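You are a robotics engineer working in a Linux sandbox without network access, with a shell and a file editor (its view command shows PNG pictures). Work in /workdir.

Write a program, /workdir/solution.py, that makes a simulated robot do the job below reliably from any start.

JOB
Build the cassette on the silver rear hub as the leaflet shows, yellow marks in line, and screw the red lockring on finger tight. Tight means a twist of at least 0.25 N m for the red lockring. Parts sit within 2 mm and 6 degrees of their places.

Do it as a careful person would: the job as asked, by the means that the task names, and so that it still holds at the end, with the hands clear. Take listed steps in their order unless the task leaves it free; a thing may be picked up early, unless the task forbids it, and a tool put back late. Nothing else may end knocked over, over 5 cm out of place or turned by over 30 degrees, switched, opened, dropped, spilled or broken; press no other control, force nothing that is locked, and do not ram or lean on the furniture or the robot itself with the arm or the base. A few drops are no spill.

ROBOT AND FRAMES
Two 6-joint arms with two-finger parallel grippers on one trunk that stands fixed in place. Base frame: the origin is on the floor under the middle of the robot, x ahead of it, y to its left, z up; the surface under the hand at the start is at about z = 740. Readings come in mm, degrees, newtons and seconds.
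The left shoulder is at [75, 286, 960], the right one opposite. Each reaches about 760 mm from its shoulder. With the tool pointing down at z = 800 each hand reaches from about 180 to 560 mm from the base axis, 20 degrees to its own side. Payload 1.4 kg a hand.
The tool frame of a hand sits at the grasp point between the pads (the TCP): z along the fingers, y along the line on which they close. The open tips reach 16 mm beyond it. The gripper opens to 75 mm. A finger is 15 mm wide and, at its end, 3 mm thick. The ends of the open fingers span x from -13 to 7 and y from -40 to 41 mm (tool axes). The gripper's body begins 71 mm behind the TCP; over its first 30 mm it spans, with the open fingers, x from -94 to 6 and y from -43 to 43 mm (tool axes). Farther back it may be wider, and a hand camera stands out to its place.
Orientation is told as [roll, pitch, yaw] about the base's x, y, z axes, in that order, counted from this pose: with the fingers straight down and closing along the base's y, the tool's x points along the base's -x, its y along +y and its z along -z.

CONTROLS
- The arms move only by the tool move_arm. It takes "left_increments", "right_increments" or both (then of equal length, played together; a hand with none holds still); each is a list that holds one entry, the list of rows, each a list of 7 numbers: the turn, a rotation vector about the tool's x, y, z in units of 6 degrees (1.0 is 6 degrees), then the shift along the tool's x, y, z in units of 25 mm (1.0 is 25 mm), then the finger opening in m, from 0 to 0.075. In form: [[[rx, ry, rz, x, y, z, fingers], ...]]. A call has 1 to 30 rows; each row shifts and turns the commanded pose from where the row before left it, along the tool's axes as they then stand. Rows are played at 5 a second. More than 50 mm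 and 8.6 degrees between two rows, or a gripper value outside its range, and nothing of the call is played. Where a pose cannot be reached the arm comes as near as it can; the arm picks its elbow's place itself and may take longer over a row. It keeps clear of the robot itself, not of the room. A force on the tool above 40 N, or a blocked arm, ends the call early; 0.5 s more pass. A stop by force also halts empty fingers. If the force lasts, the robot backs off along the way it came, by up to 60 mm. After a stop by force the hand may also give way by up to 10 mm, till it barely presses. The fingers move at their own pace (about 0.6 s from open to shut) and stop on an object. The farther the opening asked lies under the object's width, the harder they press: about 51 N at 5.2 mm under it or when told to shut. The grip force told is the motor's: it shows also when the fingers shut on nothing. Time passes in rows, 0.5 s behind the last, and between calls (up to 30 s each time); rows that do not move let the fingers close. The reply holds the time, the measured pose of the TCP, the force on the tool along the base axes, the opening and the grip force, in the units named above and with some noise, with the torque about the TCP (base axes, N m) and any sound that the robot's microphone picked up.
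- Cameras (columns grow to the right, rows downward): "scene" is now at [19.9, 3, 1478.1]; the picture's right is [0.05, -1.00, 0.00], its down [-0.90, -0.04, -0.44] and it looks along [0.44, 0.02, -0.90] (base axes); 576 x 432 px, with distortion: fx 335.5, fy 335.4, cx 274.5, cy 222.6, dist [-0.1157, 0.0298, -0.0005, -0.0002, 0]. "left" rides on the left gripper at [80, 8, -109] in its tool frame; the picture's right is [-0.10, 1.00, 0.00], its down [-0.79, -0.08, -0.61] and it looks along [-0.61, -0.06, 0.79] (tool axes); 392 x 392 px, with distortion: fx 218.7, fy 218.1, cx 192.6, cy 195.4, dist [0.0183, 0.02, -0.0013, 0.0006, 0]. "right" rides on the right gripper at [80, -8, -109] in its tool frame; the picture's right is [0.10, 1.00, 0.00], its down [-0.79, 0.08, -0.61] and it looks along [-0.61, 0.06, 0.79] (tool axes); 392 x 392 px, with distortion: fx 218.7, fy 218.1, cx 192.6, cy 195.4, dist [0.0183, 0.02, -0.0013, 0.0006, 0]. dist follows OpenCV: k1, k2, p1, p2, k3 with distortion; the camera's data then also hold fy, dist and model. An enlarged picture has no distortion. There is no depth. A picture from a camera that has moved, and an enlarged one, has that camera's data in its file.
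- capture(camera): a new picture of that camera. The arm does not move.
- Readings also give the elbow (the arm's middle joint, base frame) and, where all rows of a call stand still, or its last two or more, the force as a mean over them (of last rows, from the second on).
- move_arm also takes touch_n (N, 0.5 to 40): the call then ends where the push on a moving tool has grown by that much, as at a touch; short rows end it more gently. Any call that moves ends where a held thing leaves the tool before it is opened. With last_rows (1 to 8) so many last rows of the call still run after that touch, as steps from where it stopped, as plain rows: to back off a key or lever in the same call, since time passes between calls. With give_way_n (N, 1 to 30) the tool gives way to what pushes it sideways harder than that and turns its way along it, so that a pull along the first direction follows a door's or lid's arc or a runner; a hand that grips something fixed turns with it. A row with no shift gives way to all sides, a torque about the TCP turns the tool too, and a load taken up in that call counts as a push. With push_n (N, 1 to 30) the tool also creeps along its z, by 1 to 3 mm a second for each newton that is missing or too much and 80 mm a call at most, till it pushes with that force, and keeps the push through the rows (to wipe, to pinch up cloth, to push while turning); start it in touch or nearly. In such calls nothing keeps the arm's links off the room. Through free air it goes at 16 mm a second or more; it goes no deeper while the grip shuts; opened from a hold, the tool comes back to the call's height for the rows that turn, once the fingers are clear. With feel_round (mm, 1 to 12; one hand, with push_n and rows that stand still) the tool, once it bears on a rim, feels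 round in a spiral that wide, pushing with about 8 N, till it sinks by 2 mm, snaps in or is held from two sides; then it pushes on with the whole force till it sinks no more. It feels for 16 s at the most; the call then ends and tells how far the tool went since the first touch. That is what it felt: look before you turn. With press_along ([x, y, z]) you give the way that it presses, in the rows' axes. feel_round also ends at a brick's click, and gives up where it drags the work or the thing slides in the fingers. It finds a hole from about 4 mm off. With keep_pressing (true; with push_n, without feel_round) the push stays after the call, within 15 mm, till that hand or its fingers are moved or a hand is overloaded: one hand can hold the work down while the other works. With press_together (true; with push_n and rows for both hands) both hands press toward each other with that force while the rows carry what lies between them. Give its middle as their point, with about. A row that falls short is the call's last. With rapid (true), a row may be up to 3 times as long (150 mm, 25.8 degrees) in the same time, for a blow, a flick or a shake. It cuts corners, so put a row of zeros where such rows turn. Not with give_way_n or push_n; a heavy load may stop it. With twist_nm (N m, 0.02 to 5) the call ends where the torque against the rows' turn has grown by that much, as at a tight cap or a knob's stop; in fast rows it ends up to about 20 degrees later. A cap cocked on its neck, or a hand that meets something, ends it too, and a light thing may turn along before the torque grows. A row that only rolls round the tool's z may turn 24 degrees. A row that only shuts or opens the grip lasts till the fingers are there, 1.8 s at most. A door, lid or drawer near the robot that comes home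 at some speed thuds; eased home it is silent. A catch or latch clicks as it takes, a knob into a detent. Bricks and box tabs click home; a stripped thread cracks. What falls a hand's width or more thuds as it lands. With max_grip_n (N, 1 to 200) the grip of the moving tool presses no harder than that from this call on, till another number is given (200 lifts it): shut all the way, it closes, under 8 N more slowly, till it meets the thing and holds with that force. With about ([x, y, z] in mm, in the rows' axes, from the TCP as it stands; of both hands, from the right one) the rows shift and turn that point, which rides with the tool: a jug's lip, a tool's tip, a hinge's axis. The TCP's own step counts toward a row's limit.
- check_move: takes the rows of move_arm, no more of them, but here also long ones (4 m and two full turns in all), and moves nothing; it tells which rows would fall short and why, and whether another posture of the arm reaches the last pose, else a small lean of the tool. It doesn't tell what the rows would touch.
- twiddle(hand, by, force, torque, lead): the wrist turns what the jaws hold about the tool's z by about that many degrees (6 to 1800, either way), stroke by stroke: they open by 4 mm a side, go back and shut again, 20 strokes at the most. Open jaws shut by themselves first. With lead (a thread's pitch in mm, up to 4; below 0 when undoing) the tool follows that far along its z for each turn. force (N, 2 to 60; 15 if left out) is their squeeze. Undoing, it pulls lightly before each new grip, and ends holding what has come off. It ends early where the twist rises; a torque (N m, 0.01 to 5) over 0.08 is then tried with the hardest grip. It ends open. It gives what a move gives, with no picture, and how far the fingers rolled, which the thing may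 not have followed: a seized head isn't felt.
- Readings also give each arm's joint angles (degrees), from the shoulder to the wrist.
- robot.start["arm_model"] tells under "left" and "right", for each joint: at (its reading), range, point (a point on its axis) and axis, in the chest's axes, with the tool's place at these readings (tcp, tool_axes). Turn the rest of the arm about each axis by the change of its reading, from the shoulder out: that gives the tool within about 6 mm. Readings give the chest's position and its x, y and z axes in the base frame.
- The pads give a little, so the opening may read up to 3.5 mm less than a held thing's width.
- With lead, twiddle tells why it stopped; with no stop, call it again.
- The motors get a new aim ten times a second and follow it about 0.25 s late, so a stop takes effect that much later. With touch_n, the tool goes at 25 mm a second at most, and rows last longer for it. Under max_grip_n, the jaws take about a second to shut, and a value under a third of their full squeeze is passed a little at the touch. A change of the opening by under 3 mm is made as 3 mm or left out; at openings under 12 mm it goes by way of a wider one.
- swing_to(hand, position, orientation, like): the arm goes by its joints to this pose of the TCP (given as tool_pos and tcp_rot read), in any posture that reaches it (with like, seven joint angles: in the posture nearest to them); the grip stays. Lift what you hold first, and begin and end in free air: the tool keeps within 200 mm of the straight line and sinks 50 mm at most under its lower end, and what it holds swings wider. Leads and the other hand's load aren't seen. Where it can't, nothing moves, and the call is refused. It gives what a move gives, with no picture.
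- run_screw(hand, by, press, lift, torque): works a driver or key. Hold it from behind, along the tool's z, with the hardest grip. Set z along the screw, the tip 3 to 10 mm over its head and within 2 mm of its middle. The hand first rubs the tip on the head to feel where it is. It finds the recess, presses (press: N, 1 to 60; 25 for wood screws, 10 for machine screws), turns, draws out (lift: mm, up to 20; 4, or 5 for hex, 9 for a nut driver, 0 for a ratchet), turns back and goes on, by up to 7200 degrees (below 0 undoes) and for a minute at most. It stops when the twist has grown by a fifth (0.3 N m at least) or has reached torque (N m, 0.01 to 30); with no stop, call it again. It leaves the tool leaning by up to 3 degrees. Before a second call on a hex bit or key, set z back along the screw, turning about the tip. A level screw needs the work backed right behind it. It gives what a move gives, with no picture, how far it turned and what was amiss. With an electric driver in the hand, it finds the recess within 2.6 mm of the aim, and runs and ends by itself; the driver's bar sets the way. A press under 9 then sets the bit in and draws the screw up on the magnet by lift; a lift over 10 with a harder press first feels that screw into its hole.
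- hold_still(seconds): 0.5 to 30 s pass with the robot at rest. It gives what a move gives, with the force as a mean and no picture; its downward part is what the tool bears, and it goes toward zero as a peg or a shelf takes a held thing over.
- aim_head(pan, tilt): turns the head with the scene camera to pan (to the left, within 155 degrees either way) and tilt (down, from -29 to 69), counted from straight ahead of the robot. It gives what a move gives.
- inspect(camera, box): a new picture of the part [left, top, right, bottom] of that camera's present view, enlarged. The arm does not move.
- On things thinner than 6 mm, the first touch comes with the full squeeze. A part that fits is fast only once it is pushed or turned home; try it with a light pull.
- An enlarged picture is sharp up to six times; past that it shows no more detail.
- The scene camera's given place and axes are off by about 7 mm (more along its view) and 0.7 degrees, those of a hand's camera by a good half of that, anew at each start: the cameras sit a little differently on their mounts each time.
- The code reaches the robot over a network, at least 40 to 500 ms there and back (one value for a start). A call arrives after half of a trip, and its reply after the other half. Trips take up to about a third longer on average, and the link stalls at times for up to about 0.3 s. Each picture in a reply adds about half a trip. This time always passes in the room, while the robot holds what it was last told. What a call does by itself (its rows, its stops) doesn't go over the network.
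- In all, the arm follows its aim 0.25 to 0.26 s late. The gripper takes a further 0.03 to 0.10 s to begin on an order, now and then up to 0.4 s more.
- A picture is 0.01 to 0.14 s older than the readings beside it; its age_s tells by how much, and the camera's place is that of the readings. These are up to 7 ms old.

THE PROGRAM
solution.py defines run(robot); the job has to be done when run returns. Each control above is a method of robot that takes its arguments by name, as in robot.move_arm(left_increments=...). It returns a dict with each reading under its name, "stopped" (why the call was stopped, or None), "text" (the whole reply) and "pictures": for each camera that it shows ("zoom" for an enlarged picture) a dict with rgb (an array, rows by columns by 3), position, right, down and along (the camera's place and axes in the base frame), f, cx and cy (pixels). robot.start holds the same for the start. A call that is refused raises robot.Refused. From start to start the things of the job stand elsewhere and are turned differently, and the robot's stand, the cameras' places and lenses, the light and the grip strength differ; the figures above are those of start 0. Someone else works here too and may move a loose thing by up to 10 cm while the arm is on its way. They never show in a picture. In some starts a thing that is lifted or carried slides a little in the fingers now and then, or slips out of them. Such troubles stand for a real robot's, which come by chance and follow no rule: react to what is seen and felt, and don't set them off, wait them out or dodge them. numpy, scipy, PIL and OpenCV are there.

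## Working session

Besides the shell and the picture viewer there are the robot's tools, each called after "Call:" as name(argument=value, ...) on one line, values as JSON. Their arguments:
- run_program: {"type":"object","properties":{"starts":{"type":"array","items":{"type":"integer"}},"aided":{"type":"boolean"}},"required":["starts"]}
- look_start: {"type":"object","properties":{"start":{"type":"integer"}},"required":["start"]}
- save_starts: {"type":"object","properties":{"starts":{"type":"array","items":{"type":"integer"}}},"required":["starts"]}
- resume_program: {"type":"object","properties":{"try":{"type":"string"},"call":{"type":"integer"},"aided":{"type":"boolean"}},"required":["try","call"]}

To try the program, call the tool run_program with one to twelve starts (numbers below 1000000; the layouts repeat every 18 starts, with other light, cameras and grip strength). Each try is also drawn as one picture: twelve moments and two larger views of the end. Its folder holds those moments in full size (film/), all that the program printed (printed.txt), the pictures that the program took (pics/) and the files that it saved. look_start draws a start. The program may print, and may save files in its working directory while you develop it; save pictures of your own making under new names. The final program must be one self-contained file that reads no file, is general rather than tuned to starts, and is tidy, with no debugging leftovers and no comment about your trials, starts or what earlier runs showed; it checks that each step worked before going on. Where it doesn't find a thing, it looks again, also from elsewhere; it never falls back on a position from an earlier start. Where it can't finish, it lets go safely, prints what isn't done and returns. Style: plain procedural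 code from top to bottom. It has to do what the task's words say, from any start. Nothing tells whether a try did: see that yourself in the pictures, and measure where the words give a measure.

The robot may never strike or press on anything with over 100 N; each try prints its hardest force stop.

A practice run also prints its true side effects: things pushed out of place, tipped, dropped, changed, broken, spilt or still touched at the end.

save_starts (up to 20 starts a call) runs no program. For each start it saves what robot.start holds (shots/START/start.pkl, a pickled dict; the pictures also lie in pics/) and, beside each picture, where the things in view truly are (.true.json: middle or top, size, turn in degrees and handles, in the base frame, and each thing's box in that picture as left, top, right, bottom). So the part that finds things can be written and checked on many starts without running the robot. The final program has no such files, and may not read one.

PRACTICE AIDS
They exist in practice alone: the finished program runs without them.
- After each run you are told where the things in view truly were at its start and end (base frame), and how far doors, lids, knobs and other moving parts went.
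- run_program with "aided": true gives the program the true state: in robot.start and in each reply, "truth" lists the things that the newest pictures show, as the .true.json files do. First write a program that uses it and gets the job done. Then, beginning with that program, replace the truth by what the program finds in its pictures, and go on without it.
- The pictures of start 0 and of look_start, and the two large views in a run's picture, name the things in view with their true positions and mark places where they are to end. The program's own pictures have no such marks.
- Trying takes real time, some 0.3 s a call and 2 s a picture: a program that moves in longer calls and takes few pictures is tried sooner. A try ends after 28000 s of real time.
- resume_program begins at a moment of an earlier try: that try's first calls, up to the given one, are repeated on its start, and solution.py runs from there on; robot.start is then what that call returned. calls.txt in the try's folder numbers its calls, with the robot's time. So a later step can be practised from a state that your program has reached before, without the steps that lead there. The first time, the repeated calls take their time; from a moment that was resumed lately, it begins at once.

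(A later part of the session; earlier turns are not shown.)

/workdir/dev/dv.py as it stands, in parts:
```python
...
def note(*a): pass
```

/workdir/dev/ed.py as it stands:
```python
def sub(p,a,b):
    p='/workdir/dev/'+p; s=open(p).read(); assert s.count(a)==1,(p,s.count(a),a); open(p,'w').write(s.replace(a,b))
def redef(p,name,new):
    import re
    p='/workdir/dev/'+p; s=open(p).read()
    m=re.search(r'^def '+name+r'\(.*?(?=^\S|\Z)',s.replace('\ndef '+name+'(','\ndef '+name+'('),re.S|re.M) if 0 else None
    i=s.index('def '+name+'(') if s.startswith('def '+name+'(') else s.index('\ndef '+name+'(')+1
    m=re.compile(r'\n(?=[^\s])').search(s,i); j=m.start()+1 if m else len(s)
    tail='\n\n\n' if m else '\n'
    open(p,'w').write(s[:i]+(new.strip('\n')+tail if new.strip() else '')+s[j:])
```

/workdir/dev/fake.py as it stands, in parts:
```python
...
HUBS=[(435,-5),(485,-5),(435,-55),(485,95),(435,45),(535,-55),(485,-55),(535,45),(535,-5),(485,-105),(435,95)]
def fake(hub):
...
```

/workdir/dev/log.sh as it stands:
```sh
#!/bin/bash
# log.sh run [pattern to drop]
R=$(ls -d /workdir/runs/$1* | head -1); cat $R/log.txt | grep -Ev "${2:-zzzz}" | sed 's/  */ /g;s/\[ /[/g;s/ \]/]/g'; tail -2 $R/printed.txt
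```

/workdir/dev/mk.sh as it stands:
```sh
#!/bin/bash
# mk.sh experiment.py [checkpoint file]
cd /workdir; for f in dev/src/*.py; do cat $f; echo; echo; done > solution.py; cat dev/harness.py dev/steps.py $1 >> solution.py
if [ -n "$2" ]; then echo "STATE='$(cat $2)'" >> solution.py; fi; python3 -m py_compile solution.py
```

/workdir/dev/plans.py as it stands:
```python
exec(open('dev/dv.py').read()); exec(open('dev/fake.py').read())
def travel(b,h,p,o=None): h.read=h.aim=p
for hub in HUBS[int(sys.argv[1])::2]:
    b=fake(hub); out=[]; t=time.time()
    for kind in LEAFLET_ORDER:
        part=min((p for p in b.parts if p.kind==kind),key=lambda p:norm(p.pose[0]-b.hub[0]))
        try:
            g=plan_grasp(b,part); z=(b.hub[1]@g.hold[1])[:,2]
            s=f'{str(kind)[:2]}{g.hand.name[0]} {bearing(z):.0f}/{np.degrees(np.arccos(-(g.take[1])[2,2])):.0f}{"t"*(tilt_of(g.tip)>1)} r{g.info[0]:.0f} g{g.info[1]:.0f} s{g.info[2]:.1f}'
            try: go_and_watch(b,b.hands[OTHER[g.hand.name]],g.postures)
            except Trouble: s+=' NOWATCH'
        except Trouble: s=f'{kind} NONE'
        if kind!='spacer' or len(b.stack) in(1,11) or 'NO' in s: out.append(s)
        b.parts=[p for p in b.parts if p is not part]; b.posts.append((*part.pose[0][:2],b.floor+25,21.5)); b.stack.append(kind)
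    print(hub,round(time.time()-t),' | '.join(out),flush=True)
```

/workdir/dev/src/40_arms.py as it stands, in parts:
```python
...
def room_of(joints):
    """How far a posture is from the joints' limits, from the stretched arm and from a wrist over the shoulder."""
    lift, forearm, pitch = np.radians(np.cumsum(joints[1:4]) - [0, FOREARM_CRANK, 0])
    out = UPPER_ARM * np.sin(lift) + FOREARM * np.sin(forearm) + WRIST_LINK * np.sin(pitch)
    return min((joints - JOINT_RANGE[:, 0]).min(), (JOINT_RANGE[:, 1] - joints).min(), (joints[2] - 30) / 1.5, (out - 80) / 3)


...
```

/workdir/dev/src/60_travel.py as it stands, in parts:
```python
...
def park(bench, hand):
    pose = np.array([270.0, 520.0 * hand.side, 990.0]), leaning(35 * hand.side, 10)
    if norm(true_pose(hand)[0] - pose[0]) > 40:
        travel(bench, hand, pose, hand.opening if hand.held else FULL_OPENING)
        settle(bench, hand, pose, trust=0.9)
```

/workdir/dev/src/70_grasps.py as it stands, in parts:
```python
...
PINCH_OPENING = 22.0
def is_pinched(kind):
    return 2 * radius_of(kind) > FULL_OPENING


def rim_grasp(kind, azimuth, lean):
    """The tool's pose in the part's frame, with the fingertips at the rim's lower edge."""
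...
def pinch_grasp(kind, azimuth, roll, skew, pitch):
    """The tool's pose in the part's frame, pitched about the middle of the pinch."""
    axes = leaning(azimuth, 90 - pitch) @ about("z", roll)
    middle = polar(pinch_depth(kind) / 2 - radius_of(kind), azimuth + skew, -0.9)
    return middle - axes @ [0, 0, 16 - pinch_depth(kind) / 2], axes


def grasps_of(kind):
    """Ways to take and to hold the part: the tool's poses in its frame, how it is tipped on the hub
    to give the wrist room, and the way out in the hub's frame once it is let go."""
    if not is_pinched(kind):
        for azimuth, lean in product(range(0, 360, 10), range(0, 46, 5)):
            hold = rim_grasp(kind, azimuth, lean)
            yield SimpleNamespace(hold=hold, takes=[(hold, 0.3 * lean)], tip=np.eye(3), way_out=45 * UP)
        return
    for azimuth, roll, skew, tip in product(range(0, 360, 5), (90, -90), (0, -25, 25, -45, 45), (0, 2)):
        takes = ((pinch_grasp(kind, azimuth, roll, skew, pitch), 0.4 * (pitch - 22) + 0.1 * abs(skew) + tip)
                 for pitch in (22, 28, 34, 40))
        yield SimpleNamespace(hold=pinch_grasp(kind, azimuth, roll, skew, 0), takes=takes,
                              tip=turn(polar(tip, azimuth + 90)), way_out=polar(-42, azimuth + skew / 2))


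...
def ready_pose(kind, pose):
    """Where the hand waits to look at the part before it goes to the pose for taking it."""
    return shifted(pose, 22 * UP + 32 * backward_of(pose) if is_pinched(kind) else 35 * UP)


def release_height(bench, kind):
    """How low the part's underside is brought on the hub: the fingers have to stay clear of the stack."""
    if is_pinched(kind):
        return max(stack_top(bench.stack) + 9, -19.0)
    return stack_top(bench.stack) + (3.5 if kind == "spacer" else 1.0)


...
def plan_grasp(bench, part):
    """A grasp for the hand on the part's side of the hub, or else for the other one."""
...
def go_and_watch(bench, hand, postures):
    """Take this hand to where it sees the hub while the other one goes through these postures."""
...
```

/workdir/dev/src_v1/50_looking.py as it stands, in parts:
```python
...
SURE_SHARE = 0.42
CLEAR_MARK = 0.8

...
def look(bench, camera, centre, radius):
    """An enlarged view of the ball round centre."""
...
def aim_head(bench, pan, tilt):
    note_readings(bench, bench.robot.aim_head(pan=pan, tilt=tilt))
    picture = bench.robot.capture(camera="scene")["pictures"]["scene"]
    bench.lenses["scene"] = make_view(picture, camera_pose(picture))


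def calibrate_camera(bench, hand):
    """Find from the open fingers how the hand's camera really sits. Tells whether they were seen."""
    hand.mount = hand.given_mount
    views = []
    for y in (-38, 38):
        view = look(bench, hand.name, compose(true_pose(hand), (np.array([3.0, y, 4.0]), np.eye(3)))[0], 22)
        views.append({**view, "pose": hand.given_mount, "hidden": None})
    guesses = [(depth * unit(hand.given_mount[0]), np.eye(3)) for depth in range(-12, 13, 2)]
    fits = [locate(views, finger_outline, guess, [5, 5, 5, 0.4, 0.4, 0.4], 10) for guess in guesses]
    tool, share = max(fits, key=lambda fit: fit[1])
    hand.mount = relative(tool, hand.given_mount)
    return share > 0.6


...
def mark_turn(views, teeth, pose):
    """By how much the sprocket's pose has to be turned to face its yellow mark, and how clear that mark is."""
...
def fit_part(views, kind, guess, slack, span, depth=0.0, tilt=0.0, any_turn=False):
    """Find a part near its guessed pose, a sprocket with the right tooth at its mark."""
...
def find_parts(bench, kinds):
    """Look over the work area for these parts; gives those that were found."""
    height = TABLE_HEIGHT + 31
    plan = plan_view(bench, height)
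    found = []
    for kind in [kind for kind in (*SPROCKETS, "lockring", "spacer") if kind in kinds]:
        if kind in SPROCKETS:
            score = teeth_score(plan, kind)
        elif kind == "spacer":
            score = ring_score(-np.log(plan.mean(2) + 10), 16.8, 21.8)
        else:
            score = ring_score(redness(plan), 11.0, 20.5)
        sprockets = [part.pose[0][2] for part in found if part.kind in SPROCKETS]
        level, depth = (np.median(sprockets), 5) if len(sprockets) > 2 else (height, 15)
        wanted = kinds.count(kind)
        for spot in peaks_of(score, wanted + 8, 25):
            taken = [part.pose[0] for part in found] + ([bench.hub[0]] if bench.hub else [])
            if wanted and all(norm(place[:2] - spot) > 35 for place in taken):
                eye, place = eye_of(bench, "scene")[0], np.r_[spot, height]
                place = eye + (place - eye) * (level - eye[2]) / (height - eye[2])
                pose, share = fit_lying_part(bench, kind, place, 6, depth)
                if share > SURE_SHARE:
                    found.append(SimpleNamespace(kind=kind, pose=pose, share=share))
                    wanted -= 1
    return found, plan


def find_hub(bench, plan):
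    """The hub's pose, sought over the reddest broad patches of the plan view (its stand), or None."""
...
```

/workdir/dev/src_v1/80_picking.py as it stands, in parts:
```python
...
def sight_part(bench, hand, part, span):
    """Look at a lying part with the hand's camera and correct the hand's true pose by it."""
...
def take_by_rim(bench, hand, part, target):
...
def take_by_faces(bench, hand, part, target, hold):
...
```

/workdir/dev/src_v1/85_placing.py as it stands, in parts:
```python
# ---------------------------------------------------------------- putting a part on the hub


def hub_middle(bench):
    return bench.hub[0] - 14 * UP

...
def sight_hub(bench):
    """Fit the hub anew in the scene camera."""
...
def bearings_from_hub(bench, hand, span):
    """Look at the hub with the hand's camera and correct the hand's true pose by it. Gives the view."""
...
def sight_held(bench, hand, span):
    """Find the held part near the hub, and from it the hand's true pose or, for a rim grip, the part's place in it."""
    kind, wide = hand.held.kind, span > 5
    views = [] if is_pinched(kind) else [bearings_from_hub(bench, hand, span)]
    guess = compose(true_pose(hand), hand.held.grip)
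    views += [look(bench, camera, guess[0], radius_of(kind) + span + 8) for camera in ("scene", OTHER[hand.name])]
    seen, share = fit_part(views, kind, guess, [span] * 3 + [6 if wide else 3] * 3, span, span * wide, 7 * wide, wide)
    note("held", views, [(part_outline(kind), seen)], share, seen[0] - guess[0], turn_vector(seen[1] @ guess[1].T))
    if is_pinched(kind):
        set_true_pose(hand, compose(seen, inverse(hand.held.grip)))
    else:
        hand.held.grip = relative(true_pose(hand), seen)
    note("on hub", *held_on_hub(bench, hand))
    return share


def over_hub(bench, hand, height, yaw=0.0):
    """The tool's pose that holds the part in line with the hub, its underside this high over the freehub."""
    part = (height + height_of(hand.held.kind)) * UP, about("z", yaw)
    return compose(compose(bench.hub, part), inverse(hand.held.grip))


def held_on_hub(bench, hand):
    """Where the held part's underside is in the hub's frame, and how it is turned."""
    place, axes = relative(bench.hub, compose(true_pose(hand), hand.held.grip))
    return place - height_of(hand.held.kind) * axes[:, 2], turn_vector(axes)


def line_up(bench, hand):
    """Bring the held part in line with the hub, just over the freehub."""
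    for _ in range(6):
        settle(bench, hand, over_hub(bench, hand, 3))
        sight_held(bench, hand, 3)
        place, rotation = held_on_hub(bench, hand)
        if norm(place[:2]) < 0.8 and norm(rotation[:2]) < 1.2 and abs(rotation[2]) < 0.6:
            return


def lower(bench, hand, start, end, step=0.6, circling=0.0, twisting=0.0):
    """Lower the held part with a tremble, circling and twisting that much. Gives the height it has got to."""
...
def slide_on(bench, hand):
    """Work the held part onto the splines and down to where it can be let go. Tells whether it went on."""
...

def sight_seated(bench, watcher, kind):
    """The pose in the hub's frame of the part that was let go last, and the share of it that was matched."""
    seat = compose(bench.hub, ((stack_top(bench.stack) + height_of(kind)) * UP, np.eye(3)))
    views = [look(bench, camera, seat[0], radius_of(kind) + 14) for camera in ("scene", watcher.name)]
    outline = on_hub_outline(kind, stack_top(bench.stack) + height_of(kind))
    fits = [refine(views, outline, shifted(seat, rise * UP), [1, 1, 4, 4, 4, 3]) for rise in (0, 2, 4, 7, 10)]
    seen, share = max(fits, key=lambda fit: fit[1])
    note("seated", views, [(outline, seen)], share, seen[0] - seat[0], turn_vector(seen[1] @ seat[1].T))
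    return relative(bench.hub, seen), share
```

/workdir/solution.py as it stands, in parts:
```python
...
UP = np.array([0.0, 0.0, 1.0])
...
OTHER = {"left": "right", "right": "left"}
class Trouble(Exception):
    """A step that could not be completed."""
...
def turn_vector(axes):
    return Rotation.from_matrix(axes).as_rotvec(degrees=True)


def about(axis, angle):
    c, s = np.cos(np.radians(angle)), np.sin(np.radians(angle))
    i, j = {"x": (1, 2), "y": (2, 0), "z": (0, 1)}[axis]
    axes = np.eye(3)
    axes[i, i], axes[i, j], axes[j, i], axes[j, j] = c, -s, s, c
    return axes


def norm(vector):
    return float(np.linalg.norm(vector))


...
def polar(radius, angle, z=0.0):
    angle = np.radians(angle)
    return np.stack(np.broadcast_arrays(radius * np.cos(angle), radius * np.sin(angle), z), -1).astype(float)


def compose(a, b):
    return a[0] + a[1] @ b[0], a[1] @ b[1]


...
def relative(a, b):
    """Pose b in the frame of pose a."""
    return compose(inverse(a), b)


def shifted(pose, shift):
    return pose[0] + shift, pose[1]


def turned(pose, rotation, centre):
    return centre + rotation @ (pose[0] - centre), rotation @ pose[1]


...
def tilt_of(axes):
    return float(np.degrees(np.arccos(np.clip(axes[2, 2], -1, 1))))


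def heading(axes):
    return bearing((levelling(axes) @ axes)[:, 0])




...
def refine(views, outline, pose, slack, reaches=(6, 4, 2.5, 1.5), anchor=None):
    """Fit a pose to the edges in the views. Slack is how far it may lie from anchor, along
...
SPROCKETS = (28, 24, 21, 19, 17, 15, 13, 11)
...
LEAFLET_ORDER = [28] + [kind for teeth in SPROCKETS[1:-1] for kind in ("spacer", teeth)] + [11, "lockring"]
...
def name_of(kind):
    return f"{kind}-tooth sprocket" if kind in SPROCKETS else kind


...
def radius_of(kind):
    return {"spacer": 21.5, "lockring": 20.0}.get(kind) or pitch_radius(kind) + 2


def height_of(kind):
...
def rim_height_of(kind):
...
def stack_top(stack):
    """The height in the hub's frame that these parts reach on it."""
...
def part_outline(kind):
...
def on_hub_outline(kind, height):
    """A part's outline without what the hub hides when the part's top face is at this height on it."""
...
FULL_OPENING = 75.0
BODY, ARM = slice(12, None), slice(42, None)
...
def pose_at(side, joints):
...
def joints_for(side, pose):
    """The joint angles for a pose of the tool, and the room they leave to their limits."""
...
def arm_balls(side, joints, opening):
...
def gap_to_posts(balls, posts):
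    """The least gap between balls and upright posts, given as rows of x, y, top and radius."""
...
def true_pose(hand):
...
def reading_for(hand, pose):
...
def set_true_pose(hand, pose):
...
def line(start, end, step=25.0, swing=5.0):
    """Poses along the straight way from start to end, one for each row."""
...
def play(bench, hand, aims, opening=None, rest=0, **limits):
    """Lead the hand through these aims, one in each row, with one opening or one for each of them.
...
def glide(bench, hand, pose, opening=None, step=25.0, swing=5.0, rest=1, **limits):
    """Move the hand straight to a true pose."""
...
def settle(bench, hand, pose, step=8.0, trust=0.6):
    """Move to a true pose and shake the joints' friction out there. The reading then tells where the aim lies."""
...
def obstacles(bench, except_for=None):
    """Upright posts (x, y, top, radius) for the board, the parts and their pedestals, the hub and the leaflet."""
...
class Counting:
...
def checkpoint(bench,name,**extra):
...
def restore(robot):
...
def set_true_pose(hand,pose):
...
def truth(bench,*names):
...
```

```bash
cd /workdir; python3 - <<'E'
exec(open('dev/ed.py').read())
sub('src/70_grasps.py','(0, -25, 25, -45, 45), (0, 2)):','(0, -25, 25, -45, 45), (0, 2, 4)):')
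P='src/80_picking.py'
redef(P,'pick','''
def is_gripping(hand, kind):
    """Whether the shut fingers stand as far apart as this part holds them."""
    return 0.15 < hand.width < 3 if is_pinched(kind) else abs(hand.width + 2.3 - 2 * radius_of(kind)) < 3


def pick(bench, part, grasp):
    """Take the part off its pedestal and lift it."""
    hand, target = grasp.hand, compose(part.pose, grasp.take)
    opening = PINCH_OPENING if is_pinched(part.kind) else min(FULL_OPENING, 2 * radius_of(part.kind) + 16)
    travel(bench, hand, shifted(ready_pose(part.kind, target), 15 * UP), opening)
    sight_part(bench, hand, part, 22)
    glide(bench, hand, ready_pose(part.kind, target))
    sight_part(bench, hand, part, 8)
    if is_pinched(part.kind):
        grip = take_by_faces(bench, hand, part, target, grasp.hold)
    else:
        grip = take_by_rim(bench, hand, part, target)
    note("gripped", hand.width)
    if not is_gripping(hand, part.kind):
        play(bench, hand, [], opening, rest=3)
        glide(bench, hand, ready_pose(part.kind, target))
        raise Trouble(f"the fingers missed the {name_of(part.kind)}")
    hand.held = SimpleNamespace(kind=part.kind, grip=grip, home=part.pose, grasp=grasp)
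    bench.parts = [other for other in bench.parts if other is not part]
    bench.posts.append((*part.pose[0][:2], bench.floor + 25, 21.5))
    play(bench, hand, [shifted(hand.aim, lift * UP) for lift in (3, 7, 12, 20, 30, 40)], rest=1)
    note("picked", hand.width, hand.force)
    if not is_gripping(hand, part.kind):
        raise Trouble(f"the {name_of(part.kind)} slipped out of the fingers")
''')
L='src/85_placing.py'
sub(L,'part = (height + height_of(hand.held.kind)) * UP, about("z", yaw)','part = (height + height_of(hand.held.kind)) * UP, hand.held.grasp.tip @ about("z", yaw)')
sub(L,'''"""Where the held part's underside is in the hub's frame, and how it is turned."""''','''"""Where the held part's underside is in the hub's frame, and how far it is turned out of line."""''')
sub(L,'axes[:, 2], turn_vector(axes)','axes[:, 2], turn_vector(hand.held.grasp.tip.T @ axes)')
sub(L,'''    if is_pinched(kind):
        set_true_pose(hand, compose(seen''','''    if share < HELD_SHARE or not is_gripping(hand, kind):
        raise Trouble(f"the {name_of(kind)} can't be made out in the hand")
    if is_pinched(kind):
        set_true_pose(hand, compose(seen''')
sub(L,'''    note("on hub", *held_on_hub(bench, hand))
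    return share
''','''    note("on hub", *held_on_hub(bench, hand))
''')
sub(L,'''putting a part on the hub

''','''putting a part on the hub

HELD_SHARE = 0.35

''')
sub(L,'if norm(place[:2]) < 0.8 and norm(rotation[:2]) < 1.2 and abs(rotation[2]) < 0.6:','if norm(place[:2]) < 0.9 and norm(rotation[:2]) < 1.5 and (abs(rotation[2]) < 0.7 or hand.held.kind not in SPROCKETS):')
redef(L,'let_go','''
def let_go(bench, hand, way_out):
    """Open the fingers and draw them away from the part."""
    kind, hand.held = hand.held.kind, None
    play(bench, hand, [], 9.0 if is_pinched(kind) else min(FULL_OPENING, 2 * radius_of(kind) + 12), rest=3)
    play(bench, hand, [shifted(hand.aim, share * way_out) for share in (0.05, 0.12, 0.22, 0.35, 0.52, 0.75, 1)], rest=1)
''')
redef(L,'sight_seated','''
def is_seated(bench, watcher, kind):
    """Whether the part lies flat on the stack, a sprocket with its mark in line."""
    level = stack_top(bench.stack) + height_of(kind)
    seat, outline = compose(bench.hub, (level * UP, np.eye(3))), on_hub_outline(kind, level)
    views = [look(bench, camera, seat[0], radius_of(kind) + 14) for camera in ("scene", watcher.name)]
    fits = [refine(views, outline, shifted(seat, rise * UP), [1, 1, 4, 4, 4, 3]) for rise in (0, 2, 4, 7, 10)]
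    seen, share = max(fits, key=lambda fit: fit[1])
    place, axes = relative(seat, seen)
    note("seated", views, [(outline, seen)], share, place, turn_vector(axes), mark_turn(views, kind, seen) if kind in SPROCKETS else "")
    return share > HELD_SHARE and abs(place[2]) < 1.5 and tilt_of(axes) < 3.5


def carry_to_hub(bench, hand):
    travel(bench, hand, over_hub(bench, hand, 30))
    sight_held(bench, hand, 15)
    settle(bench, hand, over_hub(bench, hand, 14))
    sight_held(bench, hand, 4)


def put_on_splines(bench, hand):
    """Slide the held sprocket or spacer onto the freehub, let it go, and see that it is seated."""
    kind = hand.held.kind
    for _ in range(3):
        line_up(bench, hand)
        if slide_on(bench, hand):
            let_go(bench, hand, bench.hub[1] @ hand.held.grasp.way_out)
            if not is_seated(bench, bench.hands[OTHER[hand.name]], kind):
                raise Trouble(f"the {name_of(kind)} doesn't lie flat on the stack")
            return
    raise Trouble(f"the {name_of(kind)} doesn't go onto the splines")
''')
K='src/50_looking.py'
sub(K,'''    """Find from the open fingers how the hand's camera really sits. Tells whether they were seen."""''','''    """Find from the open fingers how the hand's camera really sits."""''')
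sub(K,'''    hand.mount = relative(tool, hand.given_mount)
    return share > 0.6
''','''    note("cal", share, tool[0], turn_vector(tool[1]))
    if share > 0.5:
        hand.mount = relative(tool, hand.given_mount)
''')
sub(K,'CLEAR_MARK = 0.8','CLEAR_MARK = 0.5')
sub(K,'found.append(SimpleNamespace(kind=kind, pose=pose, share=share))','''found.append(SimpleNamespace(kind=kind, pose=pose))
                    note("found", kind, pose[0], heading(pose[1]), share)''')
E
cat > dev/src/88_lockring.py <<'E'
# ---------------------------------------------------------------- screwing the lockring on
# The arms can't stand upright over the hub, so a leaning hand turns the ring in strokes round the hub's axis.

THREAD_PITCH = 1.0
TIGHTENING_TWIST = 0.6
STROKE_STEP = 5
STROKE_OPENING = 58.0


def seated_ring_top(bench):
    return stack_top(LEAFLET_ORDER[:-1]) + rim_height_of("lockring")


def start_thread(bench, hand):
    """Set the held lockring on the freehub and turn it in under a light push, as far as the arm allows."""
    line_up(bench, hand)
    lower(bench, hand, 3, -3)
    aims = []
    for angle in range(4, 61, 4):
        pose = over_hub(bench, hand, -3, -angle)
        if room_of(joints_for(hand.side, pose) - hand.offsets) < 5:
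            break
        aims.append(reading_for(hand, pose))
    play(bench, hand, aims, rest=1, twist_nm=TIGHTENING_TWIST)
    sight_held(bench, hand, 3)
    place, rotation = held_on_hub(bench, hand)
    if norm(place[:2]) > 1.6 or place[2] > 4 or norm(rotation[:2]) > 4:
        raise Trouble("the lockring doesn't sit on its thread")
    let_go(bench, hand, 45 * UP)


def ring_grasp(bench, top, azimuth, lean):
    return compose((bench.hub[0] + top * bench.hub[1][:, 2], np.eye(3)), rim_grasp("lockring", azimuth, lean))


def plan_strokes(bench):
    """The hand, its lean and its azimuths, clockwise, for the longest stroke that has room."""
    posts, best = obstacles(bench), (0, None, None, None)
    for hand, lean in product(bench.hands.values(), range(10, 46, 5)):
        azimuths = []
        for azimuth in range(180, -180, -STROKE_STEP):
            joints = joints_for(hand.side, ring_grasp(bench, seated_ring_top(bench) + 5, azimuth, lean))
            free = gap_to_posts(arm_balls(hand.side, joints, STROKE_OPENING)[BODY], posts) > 15
            if free and room_of(joints - hand.offsets) > (5 if azimuths else 10):
                azimuths = azimuths[-27:] + [azimuth]
                best = max(best, (len(azimuths) - 0.15 * lean, hand, lean, azimuths), key=lambda plan: plan[0])
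            else:
                azimuths = []
    if best[0] < 3:
        raise Trouble("neither hand has room to turn the lockring")
    return best[1:]


def sight_ring(bench, hand, top, span):
    """Correct the hand's true pose by the cassette, and give the height of the lockring's top over the freehub."""
    view = bearings_from_hub(bench, hand, span)
    guess = compose(bench.hub, (top * UP, np.eye(3)))
    seen, share = fit_part([view], "lockring", guess, [0.5, 0.5, 3, 0.5, 0.5, 0.5], 3)
    note("ring", view, [(part_outline("lockring"), seen)], share, relative(bench.hub, seen)[0])
    if share < SURE_SHARE:
        raise Trouble("the lockring can't be made out on the hub")
    return relative(bench.hub, seen)[0][2]


def stroke(bench, hand, top, lean, azimuths):
    """Take hold of the ring, turn it, and swing back. Gives how far it turned, and whether the twist stopped it."""
    leeway = np.clip(top - seated_ring_top(bench), 0, 3) / 2
    start = ring_grasp(bench, top - leeway, azimuths[0], lean)
    for _ in range(8):
        settle(bench, hand, start)
        if (np.abs(true_pose(hand)[0] - start[0]) < [2.5, 2.5, 0.9 + leeway]).all():
            break
    play(bench, hand, [], 0.0, rest=3, max_grip_n=200)
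    reached, resisted = 0, False
    note("ring grip", hand.width, true_pose(hand)[0] - start[0])
    offsets = joints_for(hand.side, start) - joints_for(hand.side, reading_for(hand, start))

    def aim_at(azimuth, rise):
        return pose_at(hand.side, joints_for(hand.side, ring_grasp(bench, top - leeway + rise, azimuth, lean)) - offsets)

    if is_gripping(hand, "lockring"):
        sinking = [aim_at(azimuth, THREAD_PITCH * (azimuth - azimuths[0]) / 360 - 0.5) for azimuth in azimuths[1:]]
        resisted = play(bench, hand, sinking, twist_nm=TIGHTENING_TWIST) and is_gripping(hand, "lockring")
        reached = int(np.argmin([norm(turn_vector(aim_at(a, 0)[1].T @ hand.read[1])) for a in azimuths]))
        note("stroke", reached * STROKE_STEP, resisted, hand.width, hand.force, hand.torque * 100)
    play(bench, hand, [hand.aim] * 3 + [aim_at(azimuth, 4) for azimuth in azimuths[reached::-1][::-1][::2][::-1]], STROKE_OPENING)
    return reached * STROKE_STEP, resisted


def screw_down(bench):
    """Turn the lockring till it is down on the cassette and two strokes running have met the tightening twist."""
    hand, lean, azimuths = plan_strokes(bench)
    note("strokes", hand.name, lean, azimuths[0], azimuths[-1])
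    top = stack_top(LEAFLET_ORDER) + 1
    park(bench, bench.hands[OTHER[hand.name]])
    travel(bench, hand, ring_grasp(bench, top + 30, azimuths[0], lean), STROKE_OPENING)
    top = sight_ring(bench, hand, top, 15)
    glide(bench, hand, ring_grasp(bench, top + 8, azimuths[0], lean))
    top = lowest = sight_ring(bench, hand, top, 4)
    idle = stops = 0
    while idle < 10:
        turned_by, resisted = stroke(bench, hand, top, lean, azimuths)
        top = sight_ring(bench, hand, top, 4)
        stops = stops + 1 if resisted and top < seated_ring_top(bench) + 1.2 else 0
        if stops >= 2 and turned_by < 30:
            glide(bench, hand, shifted(true_pose(hand), 40 * UP))
            return
        idle, lowest = (0, top) if top < lowest - 0.6 else (idle + 1, lowest)
    raise Trouble("the lockring doesn't draw down tight")
E
cat > dev/src/90_job.py <<'E'
# ---------------------------------------------------------------- the job

HEAD_POSES = ((0, 62), (-14, 56), (14, 56))
TRIES = 5


def holding_hand(bench):
    return next((hand for hand in bench.hands.values() if hand.held), None)


def stand_back(bench):
    """Take both hands, with what they still hold, out of the scene camera's way."""
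    for hand in sorted(bench.hands.values(), key=lambda hand: norm(hand.read[0] - (bench.hub or hand.read)[0])):
        if hand.held and not is_gripping(hand, hand.held.kind):
            hand.held = None
        if hand.held and norm(held_on_hub(bench, hand)[0][:2]) < 30:
            glide(bench, hand, over_hub(bench, hand, 35))
        park(bench, hand)


def survey(bench):
    """Find the hub and the parts that aren't on it or in a hand, turning the head if any is missing."""
    kinds = LEAFLET_ORDER[len(bench.stack) + bool(holding_hand(bench)):]
    for pan, tilt in HEAD_POSES:
        aim_head(bench, pan, tilt)
        parts, plan = find_parts(bench, kinds)
        hub = find_hub(bench, plan)
        if hub and len(parts) == len(kinds):
            break
    if not hub:
        raise Trouble("the hub can't be found")
    levels = [part.pose[0][2] for part in parts if part.kind in SPROCKETS]
    if bench.hub is None and levels:
        bench.floor = np.median(levels) - 22
    bench.hub, bench.parts = hub, parts
    for part in parts:
        if part.kind not in SPROCKETS:
            part.pose = part.pose[0], about("z", heading(hub[1]))
    note("survey", len(parts), hub[0], heading(hub[1]), bench.floor)


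def watch_hub(bench, hand, postures):
    go_and_watch(bench, hand, postures)
    sight_hub(bench)
    bearings_from_hub(bench, hand, 45)
    bearings_from_hub(bench, hand, 5)


def put_on(bench, kind):
    """Fetch a part of this kind, unless a hand holds it already, and put it on the hub."""
    hand = holding_hand(bench)
    if hand:
        watch_hub(bench, bench.hands[OTHER[hand.name]], hand.held.grasp.postures[:4])
    else:
        parts = [part for part in bench.parts if part.kind == kind]
        if not parts:
            raise Trouble(f"the {name_of(kind)} can't be found")
        part = min(parts, key=lambda part: norm(part.pose[0] - bench.hub[0]))
        grasp = plan_grasp(bench, part)
        hand = grasp.hand
        note("PART", kind, hand.name, grasp.info, tilt_of(grasp.tip))
        watch_hub(bench, bench.hands[OTHER[hand.name]], grasp.postures)
        pick(bench, part, grasp)
    carry_to_hub(bench, hand)
    if kind == "lockring":
        start_thread(bench, hand)
    else:
        put_on_splines(bench, hand)
    bench.stack.append(kind)


def work_through(bench):
    """Do the leaflet's steps in their order. After any trouble stand back, look again and go on from there."""
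    failures = 0
    while True:
        checkpoint(bench, f"{len(bench.stack)}_{failures}")  # note
        try:
            if failures or bench.hub is None:
                stand_back(bench)
                survey(bench)
            if len(bench.stack) == len(LEAFLET_ORDER):
                return screw_down(bench)
            put_on(bench, LEAFLET_ORDER[len(bench.stack)])
            failures = 0
        except Trouble as trouble:
            failures += 1
            note("TROUBLE", trouble)
            truth(bench, "")  # note
            if failures == TRIES:
                raise
            print(f"Looking again, because {trouble}.")


def run(robot):
    bench = new_bench(robot)
    try:
        stand_back(bench)
        for hand in bench.hands.values():
            calibrate_camera(bench, hand)
        work_through(bench)
        print("The cassette is built and the lockring is tight.")
    except Trouble as trouble:
        print(f"Not finished: {trouble}.")
    stand_back(bench)
E
cat > dev/steps.py <<'E'
_nb=new_bench
def new_bench(robot): return _nb(Counting(robot))
E
cat > dev/full.py <<'E'
TRIES=2
E
cat > dev/res.py <<'E'
def run(robot):
    bench,x=restore(robot)
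    try: work_through(bench); print('done')
    except Trouble as t: print('Not finished',t)
    stand_back(bench)
E
dev/mk.sh dev/full.py; python3 -m pyflakes solution.py 2>/dev/null | head; cat > dev/t2.py <<'E'
exec(open('dev/dv.py').read()); exec(open('dev/fake.py').read())
for hub in HUBS:
    b=fake(hub); b.stack=list(LEAFLET_ORDER); b.parts=[]
    h,l,a=plan_strokes(b); print(hub,h.name,l,a[0],a[-1])
# finger clearance after the way out
for kind in (28,19):
  for roll,skew in product((90,-90),(0,25,45,-25,-45)):
    hold=pinch_grasp(kind,0,roll,skew,0); pts=np.array([(7,0,16),(-5,0,16),(-14,0,5),(-23,0,-6),(-34,0,-18),(-45,0,-30),(7,0,5),(7,0,-6),(7,0,-30)],float)
    P=pts@hold[1].T+hold[0]; print(kind,roll,skew,round((np.hypot(*(P+polar(-42,skew/2))[:,:2].T)-radius_of(kind)).min()),end=' | ')
E
python3 dev/t2.py; sed -i 's/HUBS\[int(sys.argv\[1\])::2\]/[HUBS[int(a)] for a in sys.argv[1:]]/' dev/plans.py; python3 dev/plans.py 10 4
```

```text
(435, -5) right 10 105 -30
(485, -5) right 35 100 -35
(435, -55) right 10 140 5
(485, 95) left 10 50 -85
(435, 45) left 10 70 -65
(535, -55) right 40 90 -40
(485, -55) right 15 90 -45
(535, 45) left 45 35 -95
(535, -5) right 45 90 -25
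(485, -105) right 10 110 -25
(435, 95) left 10 80 -55
28 90 0 24 | 28 90 25 22 | 28 90 45 20 | 28 90 -25 22 | 28 90 -45 21 | 28 -90 0 24 | 28 -90 25 22 | 28 -90 45 21 | 28 -90 -25 22 | 28 -90 -45 20 | 19 90 0 28 | 19 90 25 25 | 19 90 45 23 | 19 90 -25 26 | 19 90 -45 24 | 19 -90 0 28 | 19 -90 25 26 | 19 -90 45 24 | 19 -90 -25 25 | 19 -90 -45 23 | (435, 95) 5 28l -70/62t r9 g16 s0.9 | spr 40/30 r18 g34 s0.4 | 24l -70/56t r10 g9 s0.9 | 21l -70/68t r10 g8 s0.9 | 19l -70/50t r11 g10 s0.9 | 17r 50/30 r18 g42 s0.4 | 15l -10/5 r13 g31 s0.8 | spr 40/30 r16 g55 s0.4 | 13r 40/30 r16 g52 s0.4 | 11r 50/30 r16 g47 s0.4 | lor 40/30 r15 g64 s0.4
(435, 45) 6 28l -75/62t r12 g16 s0.9 | spr 30/25 r21 g34 s0.5 | 24l 10/62t r10 g8 s0.9 | 21l -75/68t r12 g8 s0.9 | 19l -80/68t r9 g8 s0.8 | 17r 30/25 r21 g38 s0.5 | 15l -20/10 r17 g39 s0.7 | spr 30/25 r16 g56 s0.5 | 13r 30/25 r20 g44 s0.5 | 11r 30/25 r20 g45 s0.5 | lor 30/25 r19 g65 s0.5
```

```bash
cd /workdir; python3 - <<'E'
exec(open('dev/ed.py').read())
sub('src/70_grasps.py','polar(-42, azimuth','polar(-34, azimuth')
sub('src/88_lockring.py','azimuths[reached::-1][::-1][::2][::-1]','azimuths[reached::-1]')
redef('src/88_lockring.py','plan_strokes','''
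def plan_strokes(bench):
    """The hand, its lean and its azimuths, clockwise, for a long stroke that has room."""
    posts, plans = obstacles(bench), []
    for hand, lean in product(bench.hands.values(), range(10, 46, 5)):
        azimuths, rooms = list(range(180, -180, -STROKE_STEP)), []
        for azimuth in azimuths:
            joints = joints_for(hand.side, ring_grasp(bench, seated_ring_top(bench) + 5, azimuth, lean))
            free = gap_to_posts(arm_balls(hand.side, joints, STROKE_OPENING)[BODY], posts) > 15
            rooms.append(room_of(joints - hand.offsets) * free)
        for first, count in product(range(len(azimuths) - 26), range(6, 27)):
            if min(rooms[first:first + count]) > 5:
                score = count + 0.5 * min(rooms[first], 16) - 0.15 * lean
                plans.append((score, hand, lean, azimuths[first:first + count]))
    if not plans:
        raise Trouble("neither hand has room to turn the lockring")
    return max(plans, key=lambda plan: plan[0])[1:]
''')
E
python3 dev/t2.py | head -11; dev/mk.sh dev/full.py
```

```text
(435, -5) left 15 0 -125
(485, -5) left 35 20 -105
(435, -55) right 10 110 -15
(485, 95) left 15 40 -85
(435, 45) left 10 35 -90
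(535, -55) right 40 85 -40
(485, -55) right 20 85 -40
(535, 45) left 45 30 -95
(535, -5) right 45 85 -25
(485, -105) right 10 75 -50
(435, 95) left 10 65 -60
```

Call:
run_program(starts=[13,6,12,0])

```text
start 13: the program ran to its end; ended at 138 s after 189 calls; force stops 0; side effects: none; picture: runs/026_start13/film.png
truly, at the start (base frame, mm): twenty-eight-tooth sprocket middle [450.0, 420.0, 770.0], turned -78.0 degrees; black spacer ring middle [275.0, -30.0, 772.0], turned -90.0 degrees; twenty-four-tooth sprocket middle [455.0, 265.0, 770.0], turned -105.0 degrees; black spacer ring middle [275.0, -105.0, 772.0], turned -90.0 degrees; twenty-one-tooth sprocket middle [290.0, 430.0, 770.0], turned -70.0 degrees; black spacer ring middle [275.0, -180.0, 772.0], turned -90.0 degrees; nineteen-tooth sprocket middle [305.0, 305.0, 770.0], turned -98.0 degrees; black spacer ring middle [360.0, -30.0, 772.0], turned -90.0 degrees; seventeen-tooth sprocket middle [465.0, -45.0, 770.0], turned -76.0 degrees; black spacer ring middle [360.0, -105.0, 772.0], turned -90.0 degrees; fifteen-tooth sprocket middle [290.0, 195.0, 770.0], turned -108.0 degrees; black spacer ring middle [360.0, -180.0, 772.0], turned -90.0 degrees; thirteen-tooth sprocket middle [470.0, -240.0, 770.0], turned -81.0 degrees; eleven-tooth sprocket middle [470.0, -148.0, 771.0], turned -102.0 degrees; red lockring middle [325.0, -255.0, 766.0], turned -90.0 degrees; silver rear hub middle [435.0, 95.0, 819.0], turned -90.0 degrees
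truly, at the end (base frame, mm): twenty-eight-tooth sprocket middle [435.0, 95.0, 852.0], turned -90.0 degrees; black spacer ring middle [275.0, -30.0, 772.0], turned -90.0 degrees; twenty-four-tooth sprocket middle [455.0, 265.0, 770.0], turned -105.0 degrees; black spacer ring middle [275.0, -105.0, 772.0], turned -90.0 degrees; twenty-one-tooth sprocket middle [290.0, 430.0, 770.0], turned -70.0 degrees; black spacer ring middle [275.0, -180.0, 772.0], turned -90.0 degrees; nineteen-tooth sprocket middle [305.0, 305.0, 770.0], turned -98.0 degrees; black spacer ring middle [360.0, -30.0, 772.0], turned -90.0 degrees; seventeen-tooth sprocket middle [465.0, -45.0, 770.0], turned -76.0 degrees; black spacer ring middle [360.0, -105.0, 772.0], turned -90.0 degrees; fifteen-tooth sprocket middle [290.0, 195.0, 770.0], turned -108.0 degrees; black spacer ring middle [360.0, -180.0, 772.0], turned -90.0 degrees; thirteen-tooth sprocket middle [470.0, -240.0, 770.0], turned -81.0 degrees; eleven-tooth sprocket middle [470.0, -148.0, 771.0], turned -102.0 degrees; red lockring middle [325.0, -255.0, 766.0], turned -90.0 degrees
Looking again, because the 28-tooth sprocket doesn't lie flat on the stack.
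Not finished: the hub can't be found.

start 6: the program ran to its end; ended at 226 s after 190 calls; force stops 0; side effects: none; picture: runs/026_start6/film.png
truly, at the start (base frame, mm): twenty-eight-tooth sprocket middle [550.0, 270.0, 770.0], turned -78.0 degrees; black spacer ring middle [375.0, -180.0, 772.0], turned -90.0 degrees; twenty-four-tooth sprocket middle [555.0, 115.0, 770.0], turned -105.0 degrees; black spacer ring middle [375.0, -255.0, 772.0], turned -90.0 degrees; twenty-one-tooth sprocket middle [390.0, 280.0, 770.0], turned -70.0 degrees; black spacer ring middle [375.0, -330.0, 772.0], turned -90.0 degrees; nineteen-tooth sprocket middle [405.0, 155.0, 770.0], turned -98.0 degrees; black spacer ring middle [460.0, -180.0, 772.0], turned -90.0 degrees; seventeen-tooth sprocket middle [565.0, -195.0, 770.0], turned -76.0 degrees; black spacer ring middle [460.0, -255.0, 772.0], turned -90.0 degrees; fifteen-tooth sprocket middle [390.0, 45.0, 770.0], turned -108.0 degrees; black spacer ring middle [460.0, -330.0, 772.0], turned -90.0 degrees; thirteen-tooth sprocket middle [570.0, -390.0, 770.0], turned -81.0 degrees; eleven-tooth sprocket middle [570.0, -298.0, 771.0], turned -102.0 degrees; red lockring middle [425.0, -405.0, 766.0], turned -90.0 degrees
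truly, at the end (base frame, mm): twenty-eight-tooth sprocket middle [535.0, -55.0, 852.0], turned -90.0 degrees; black spacer ring middle [375.0, -180.0, 772.0], turned -90.0 degrees; twenty-four-tooth sprocket middle [555.0, 115.0, 770.0], turned -105.0 degrees; black spacer ring middle [375.0, -255.0, 772.0], turned -90.0 degrees; twenty-one-tooth sprocket middle [390.0, 280.0, 770.0], turned -70.0 degrees; black spacer ring middle [375.0, -330.0, 772.0], turned -90.0 degrees; nineteen-tooth sprocket middle [405.0, 155.0, 770.0], turned -98.0 degrees; black spacer ring middle [460.0, -180.0, 772.0], turned -90.0 degrees; seventeen-tooth sprocket middle [565.0, -195.0, 770.0], turned -76.0 degrees; black spacer ring middle [460.0, -255.0, 772.0], turned -90.0 degrees; fifteen-tooth sprocket middle [390.0, 45.0, 770.0], turned -108.0 degrees; black spacer ring middle [460.0, -330.0, 772.0], turned -90.0 degrees; thirteen-tooth sprocket middle [570.0, -390.0, 770.0], turned -81.0 degrees; eleven-tooth sprocket middle [570.0, -298.0, 771.0], turned -102.0 degrees; red lockring middle [425.0, -405.0, 766.0], turned -90.0 degrees
Looking again, because the 28-tooth sprocket doesn't lie flat on the stack.
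Not finished: the hub can't be found.

start 12: the program ran to its end; ended at 100 s after 84 calls; force stops 0; side effects: none; picture: runs/026_start12/film.png
truly, at the start (base frame, mm): twenty-eight-tooth sprocket middle [500.0, 220.0, 770.0], turned -78.0 degrees; black spacer ring middle [325.0, -230.0, 772.0], turned -90.0 degrees; twenty-four-tooth sprocket middle [505.0, 65.0, 770.0], turned -105.0 degrees; black spacer ring middle [325.0, -305.0, 772.0], turned -90.0 degrees; twenty-one-tooth sprocket middle [340.0, 230.0, 770.0], turned -70.0 degrees; black spacer ring middle [325.0, -380.0, 772.0], turned -90.0 degrees; nineteen-tooth sprocket middle [355.0, 105.0, 770.0], turned -98.0 degrees; black spacer ring middle [410.0, -230.0, 772.0], turned -90.0 degrees; seventeen-tooth sprocket middle [515.0, -245.0, 770.0], turned -76.0 degrees; black spacer ring middle [410.0, -305.0, 772.0], turned -90.0 degrees; fifteen-tooth sprocket middle [340.0, -5.0, 770.0], turned -108.0 degrees; black spacer ring middle [410.0, -380.0, 772.0], turned -90.0 degrees; thirteen-tooth sprocket middle [520.0, -440.0, 770.0], turned -81.0 degrees; eleven-tooth sprocket middle [520.0, -348.0, 771.0], turned -102.0 degrees; red lockring middle [375.0, -455.0, 766.0], turned -90.0 degrees; cassette job board middle [425.0, -105.0, 756.0], turned -90.0 degrees
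truly, at the end (base frame, mm): twenty-eight-tooth sprocket middle [500.0, 220.0, 770.0], turned -78.0 degrees; black spacer ring middle [325.0, -230.0, 772.0], turned -90.0 degrees; twenty-four-tooth sprocket middle [505.0, 65.0, 770.0], turned -105.0 degrees; black spacer ring middle [325.0, -305.0, 772.0], turned -90.0 degrees; twenty-one-tooth sprocket middle [340.0, 230.0, 770.0], turned -70.0 degrees; black spacer ring middle [325.0, -380.0, 772.0], turned -90.0 degrees; nineteen-tooth sprocket middle [355.0, 105.0, 770.0], turned -98.0 degrees; black spacer ring middle [410.0, -230.0, 772.0], turned -90.0 degrees; seventeen-tooth sprocket middle [515.0, -245.0, 770.0], turned -76.0 degrees; black spacer ring middle [410.0, -305.0, 772.0], turned -90.0 degrees; fifteen-tooth sprocket middle [340.0, -5.0, 770.0], turned -108.0 degrees; black spacer ring middle [410.0, -380.0, 772.0], turned -90.0 degrees; thirteen-tooth sprocket middle [520.0, -440.0, 770.0], turned -81.0 degrees; eleven-tooth sprocket middle [520.0, -348.0, 771.0], turned -102.0 degrees; red lockring middle [375.0, -455.0, 766.0], turned -90.0 degrees
Looking again, because the 28-tooth sprocket is not where it was.
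Not finished: the 28-tooth sprocket is not where it was.

start 0: the program crashed; ended at 105 s after 90 calls; force stops 0; side effects: cog is still touched; picture: runs/026_start0/film.png
truly, at the start (base frame, mm): twenty-eight-tooth sprocket middle [450.0, 320.0, 770.0], turned -78.0 degrees; black spacer ring middle [275.0, -130.0, 772.0], turned -90.0 degrees; twenty-four-tooth sprocket middle [455.0, 165.0, 770.0], turned -105.0 degrees; black spacer ring middle [275.0, -205.0, 772.0], turned -90.0 degrees; twenty-one-tooth sprocket middle [290.0, 330.0, 770.0], turned -70.0 degrees; black spacer ring middle [275.0, -280.0, 772.0], turned -90.0 degrees; nineteen-tooth sprocket middle [305.0, 205.0, 770.0], turned -98.0 degrees; black spacer ring middle [360.0, -130.0, 772.0], turned -90.0 degrees; seventeen-tooth sprocket middle [465.0, -145.0, 770.0], turned -76.0 degrees; black spacer ring middle [360.0, -205.0, 772.0], turned -90.0 degrees; fifteen-tooth sprocket middle [290.0, 95.0, 770.0], turned -108.0 degrees; black spacer ring middle [360.0, -280.0, 772.0], turned -90.0 degrees; thirteen-tooth sprocket middle [470.0, -340.0, 770.0], turned -81.0 degrees; eleven-tooth sprocket middle [470.0, -248.0, 771.0], turned -102.0 degrees; red lockring middle [325.0, -355.0, 766.0], turned -90.0 degrees; cassette job board middle [375.0, -5.0, 756.0], turned -90.0 degrees
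truly, at the end (base frame, mm): twenty-eight-tooth sprocket middle [443.0, -29.0, 918.0], turned -91.0 degrees; black spacer ring middle [275.0, -130.0, 772.0], turned -90.0 degrees; twenty-four-tooth sprocket middle [455.0, 165.0, 770.0], turned -105.0 degrees; black spacer ring middle [275.0, -205.0, 772.0], turned -90.0 degrees; twenty-one-tooth sprocket middle [290.0, 330.0, 770.0], turned -70.0 degrees; black spacer ring middle [275.0, -280.0, 772.0], turned -90.0 degrees; nineteen-tooth sprocket middle [305.0, 205.0, 770.0], turned -98.0 degrees; black spacer ring middle [360.0, -130.0, 772.0], turned -90.0 degrees; seventeen-tooth sprocket middle [465.0, -145.0, 770.0], turned -76.0 degrees; black spacer ring middle [360.0, -205.0, 772.0], turned -90.0 degrees; fifteen-tooth sprocket middle [290.0, 95.0, 770.0], turned -108.0 degrees; black spacer ring middle [360.0, -280.0, 772.0], turned -90.0 degrees; thirteen-tooth sprocket middle [470.0, -340.0, 770.0], turned -81.0 degrees; eleven-tooth sprocket middle [470.0, -248.0, 771.0], turned -102.0 degrees; red lockring middle [325.0, -355.0, 766.0], turned -90.0 degrees; silver rear hub middle [435.0, -5.0, 819.0], turned -90.0 degrees
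Looking again, because the right hand's camera can't make out the hub.
Not finished: the 28-tooth sprocket can't be made out in the hand.
Traceback (most recent call last):
  File "solution.py", line 1595, in run
    stand_back(bench)
    ~~~~~~~~~~^^^^^^^
  File "solution.py", line 1509, in stand_back
    park(bench, hand)
    ~~~~^^^^^^^^^^^^^
  File "solution.py", line 996, in park
    travel(bench, hand, pose, hand.opening if hand.held else FULL_OPENING)
    ~~~~~~^^^^^^^^^^^^^^^^^^^^^^^^^^^^^^^^^^^^^^^^^^^^^^^^^^^^^^^^^^^^^^^^
  File "solution.py", line 985, in travel
    way = free_way(bench, hand, start, end)
  File "solution.py", line 978, in free_way
    raise Trouble(f"there is no free way for the {hand.name} arm")
<run_path>.Trouble: there is no free way for the left arm
```

```bash
cd /workdir; for s in 13 6; do echo == $s; dev/log.sh 026_start$s 'settled|found|CHECKP|TRUTH|^\[.*\] mark' | cut -c1-150 | head -60; done
```

```text
== 13
[6 14s] cal 0.86 [0.4 -4. 4.7] [-0. -0.1 0.1]
[8 14s] cal 0.92 [-0.6 -4.2 -3.3] [0.1 -0.1 -0.3]
[36 16s] survey 15 [435.3 97.1 881.9] 179.60 748.68
[36 16s] PART 28 left [9.2 16.9 0.9] 4.00
[38 28s] hub scene #1 0.88 [-0.2 0. 0.1] [-0. 0. -0.1]
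[39 28s] hub hand #2 0.78 [-1.1 -0.9 -1.1] [-0.1 -0.1 1.3]
[40 28s] hub hand #3 0.88 [0.2 0.6 -0.8] [-0.2 0. 0.5]
[42 33s] sight #4 0.88 [-4. -12.4 -0.7] [-0.5 2.6 -1.5]
[44 35s] sight #5 0.88 [-0.1 -1.3 -0.4] [-0. 0.1 -0.2]
[46 40s] sight #6 0.83 [-0.5 1.2 0.3] [0.1 -0. 0.1]
[46 40s] close_in [-0.7 0.1 0.1] [-0.2 0.2 0.]
[48 44s] sight #7 0.88 [0.3 0.9 -0.9] [0.2 -0. 0.2]
[48 44s] close_in [-0.3 0.6 -1.5] [0.1 0.3 0.4]
[50 48s] sight #8 0.83 [-0.1 -1.1 -0.3] [0. 0. -0.1]
[50 48s] close_in [0.6 0.5 1.2] [0.3 -0.1 -0.2]
[52 53s] gripped 1.40
[53 55s] picked 1.40 [0.8 1.2 -2.]
[57 66s] held #10 0.81 [-9.9 -3.4 6.5] [-0.5 1.2 -1.5]
[57 66s] on hub [8.8 2. 33.5] [-0. -1.8 -0.7]
[60 74s] held #12 0.85 [-0.3 -0.8 0.1] [-0. 0.3 -0.1]
[60 74s] on hub [-0.1 0.2 10.1] [-0.2 -1.1 0.2]
[63 78s] held #14 0.84 [-0.1 0.3 -0.1] [-0. -0.2 -0.]
[63 78s] on hub [-0. -0.6 1.7] [0.1 -0.4 0.1]
[64 84s] lower -8 [-0.6 0. -8.5] [-0. -0.1 0.1] [-1. -0.4 -0.9]
[65 87s] lower -21.00 [-0.5 -1.1 -21.6] [-0.2 -0.4 0.2] [-0.6 -0.2 -1.]
[67 87s] held #16 0.80 [-0.2 -1. 0.] [0. 0.1 -0.2]
[67 87s] on hub [-0.3 -0.1 -21.6] [-0.2 -0.5 0.]
[71 91s] seated #18 0.86 [-0.5 0.1 3.] [-9.3 -3.7 0.2] (np.float64(0.0), np.float64(5.91257631778717))
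[71 91s] TROUBLE the 28-tooth sprocket doesn't lie flat on the stack
Looking again, because the 28-tooth sprocket doesn't lie flat on the stack.
Not finished: the hub can't be found.
== 6
[6 14s] cal 0.84 [0.7 -3.1 6.] [0.4 0.2 -0.3]
[8 14s] cal 0.94 [-1.9 -0.5 -1.6] [-0.3 -0.1 0.2]
[34 18s] survey 15 [546.4 -58.7 879.8] -179.99 746.86
[34 18s] PART 28 left [18.1 9. 0.9] 0.00
[36 42s] hub scene #1 0.87 [-0.1 0. 0.1] [0. -0. -0.]
[37 42s] hub hand #2 0.71 [-14.2 7.3 -1.8] [-0.9 0.7 0.5]
[38 42s] hub hand #3 0.84 [0.1 0.5 -0.6] [-0.2 0.1 0.1]
[40 50s] sight #4 0.86 [-14.9 2.6 -0.4] [-0.1 1.6 0.2]
[42 53s] sight #5 0.84 [-0.3 2.6 -0.1] [0.1 -0. 0.3]
[44 58s] sight #6 0.86 [0.3 -1.2 0.4] [0.1 -0.1 -0.1]
[44 58s] close_in [1.6 -2.1 1.6] [-0. -0.5 -0.3]
[46 63s] sight #7 0.85 [0. 0.3 -0.2] [-0. 0.1 0.]
[46 63s] close_in [0.4 -0.5 0.5] [-0.2 0.3 0.1]
[48 69s] sight #8 0.83 [0.2 0.2 -0.1] [0. -0.1 0.]
[48 69s] close_in [1.7 -0.3 1.1] [0.3 -0.6 -0.1]
[50 74s] sight #9 0.83 [0.3 -0.4 -0.4] [-0. 0. -0.]
[50 74s] close_in [-0.2 -0.9 -1.3] [-0. 0.2 -0.]
[52 79s] gripped 1.30
[53 81s] picked 1.30 [0.9 0.4 -1.7]
[56 86s] held #11 0.89 [7.1 7.6 -9.1] [2.2 -0.4 -1.1]
[56 86s] on hub [-4.5 -10. 17.1] [-2.8 -0.6 -1.2]
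[59 95s] held #13 0.89 [-0.7 -1. -0.2] [0. -0. -0.1]
[59 95s] on hub [1.7 0.4 6.2] [-0.7 -1.2 0.1]
[62 100s] held #15 0.90 [-0.1 0.4 -0.3] [0. 0. -0.]
[62 100s] on hub [1.2 0.3 -0.4] [-0.4 -0.3 -0.3]
[65 106s] held #17 0.90 [0. -0.2 0.] [0. -0. 0.]
[65 106s] on hub [0.4 -0.2 -0.4] [-0.3 -0.6 0.1]
[66 113s] lower -8 [-0.3 -0.6 -7.8] [0. -0.2 0.2] [-0.9 0.4 -0.7]
[67 116s] lower -21.00 [-0.2 -0. -19.7] [-0. -0. -0.] [-1.1 0.2 -0.2]
[69 116s] held #19 0.88 [0.4 0.1 0.2] [-0. -0.1 0.]
[69 116s] on hub [-0.6 -0.1 -19.5] [-0. 0. 0.]
[73 122s] seated #21 0.33 [-0.4 -0.1 1.8] [-6.1 -2.2 -0.2] (np.float64(0.0), np.float64(6.984255790710449))
[73 122s] TROUBLE the 28-tooth sprocket doesn't lie flat on the stack
Looking again, because the 28-tooth sprocket doesn't lie flat on the stack.
Not finished: the hub can't be found.
```

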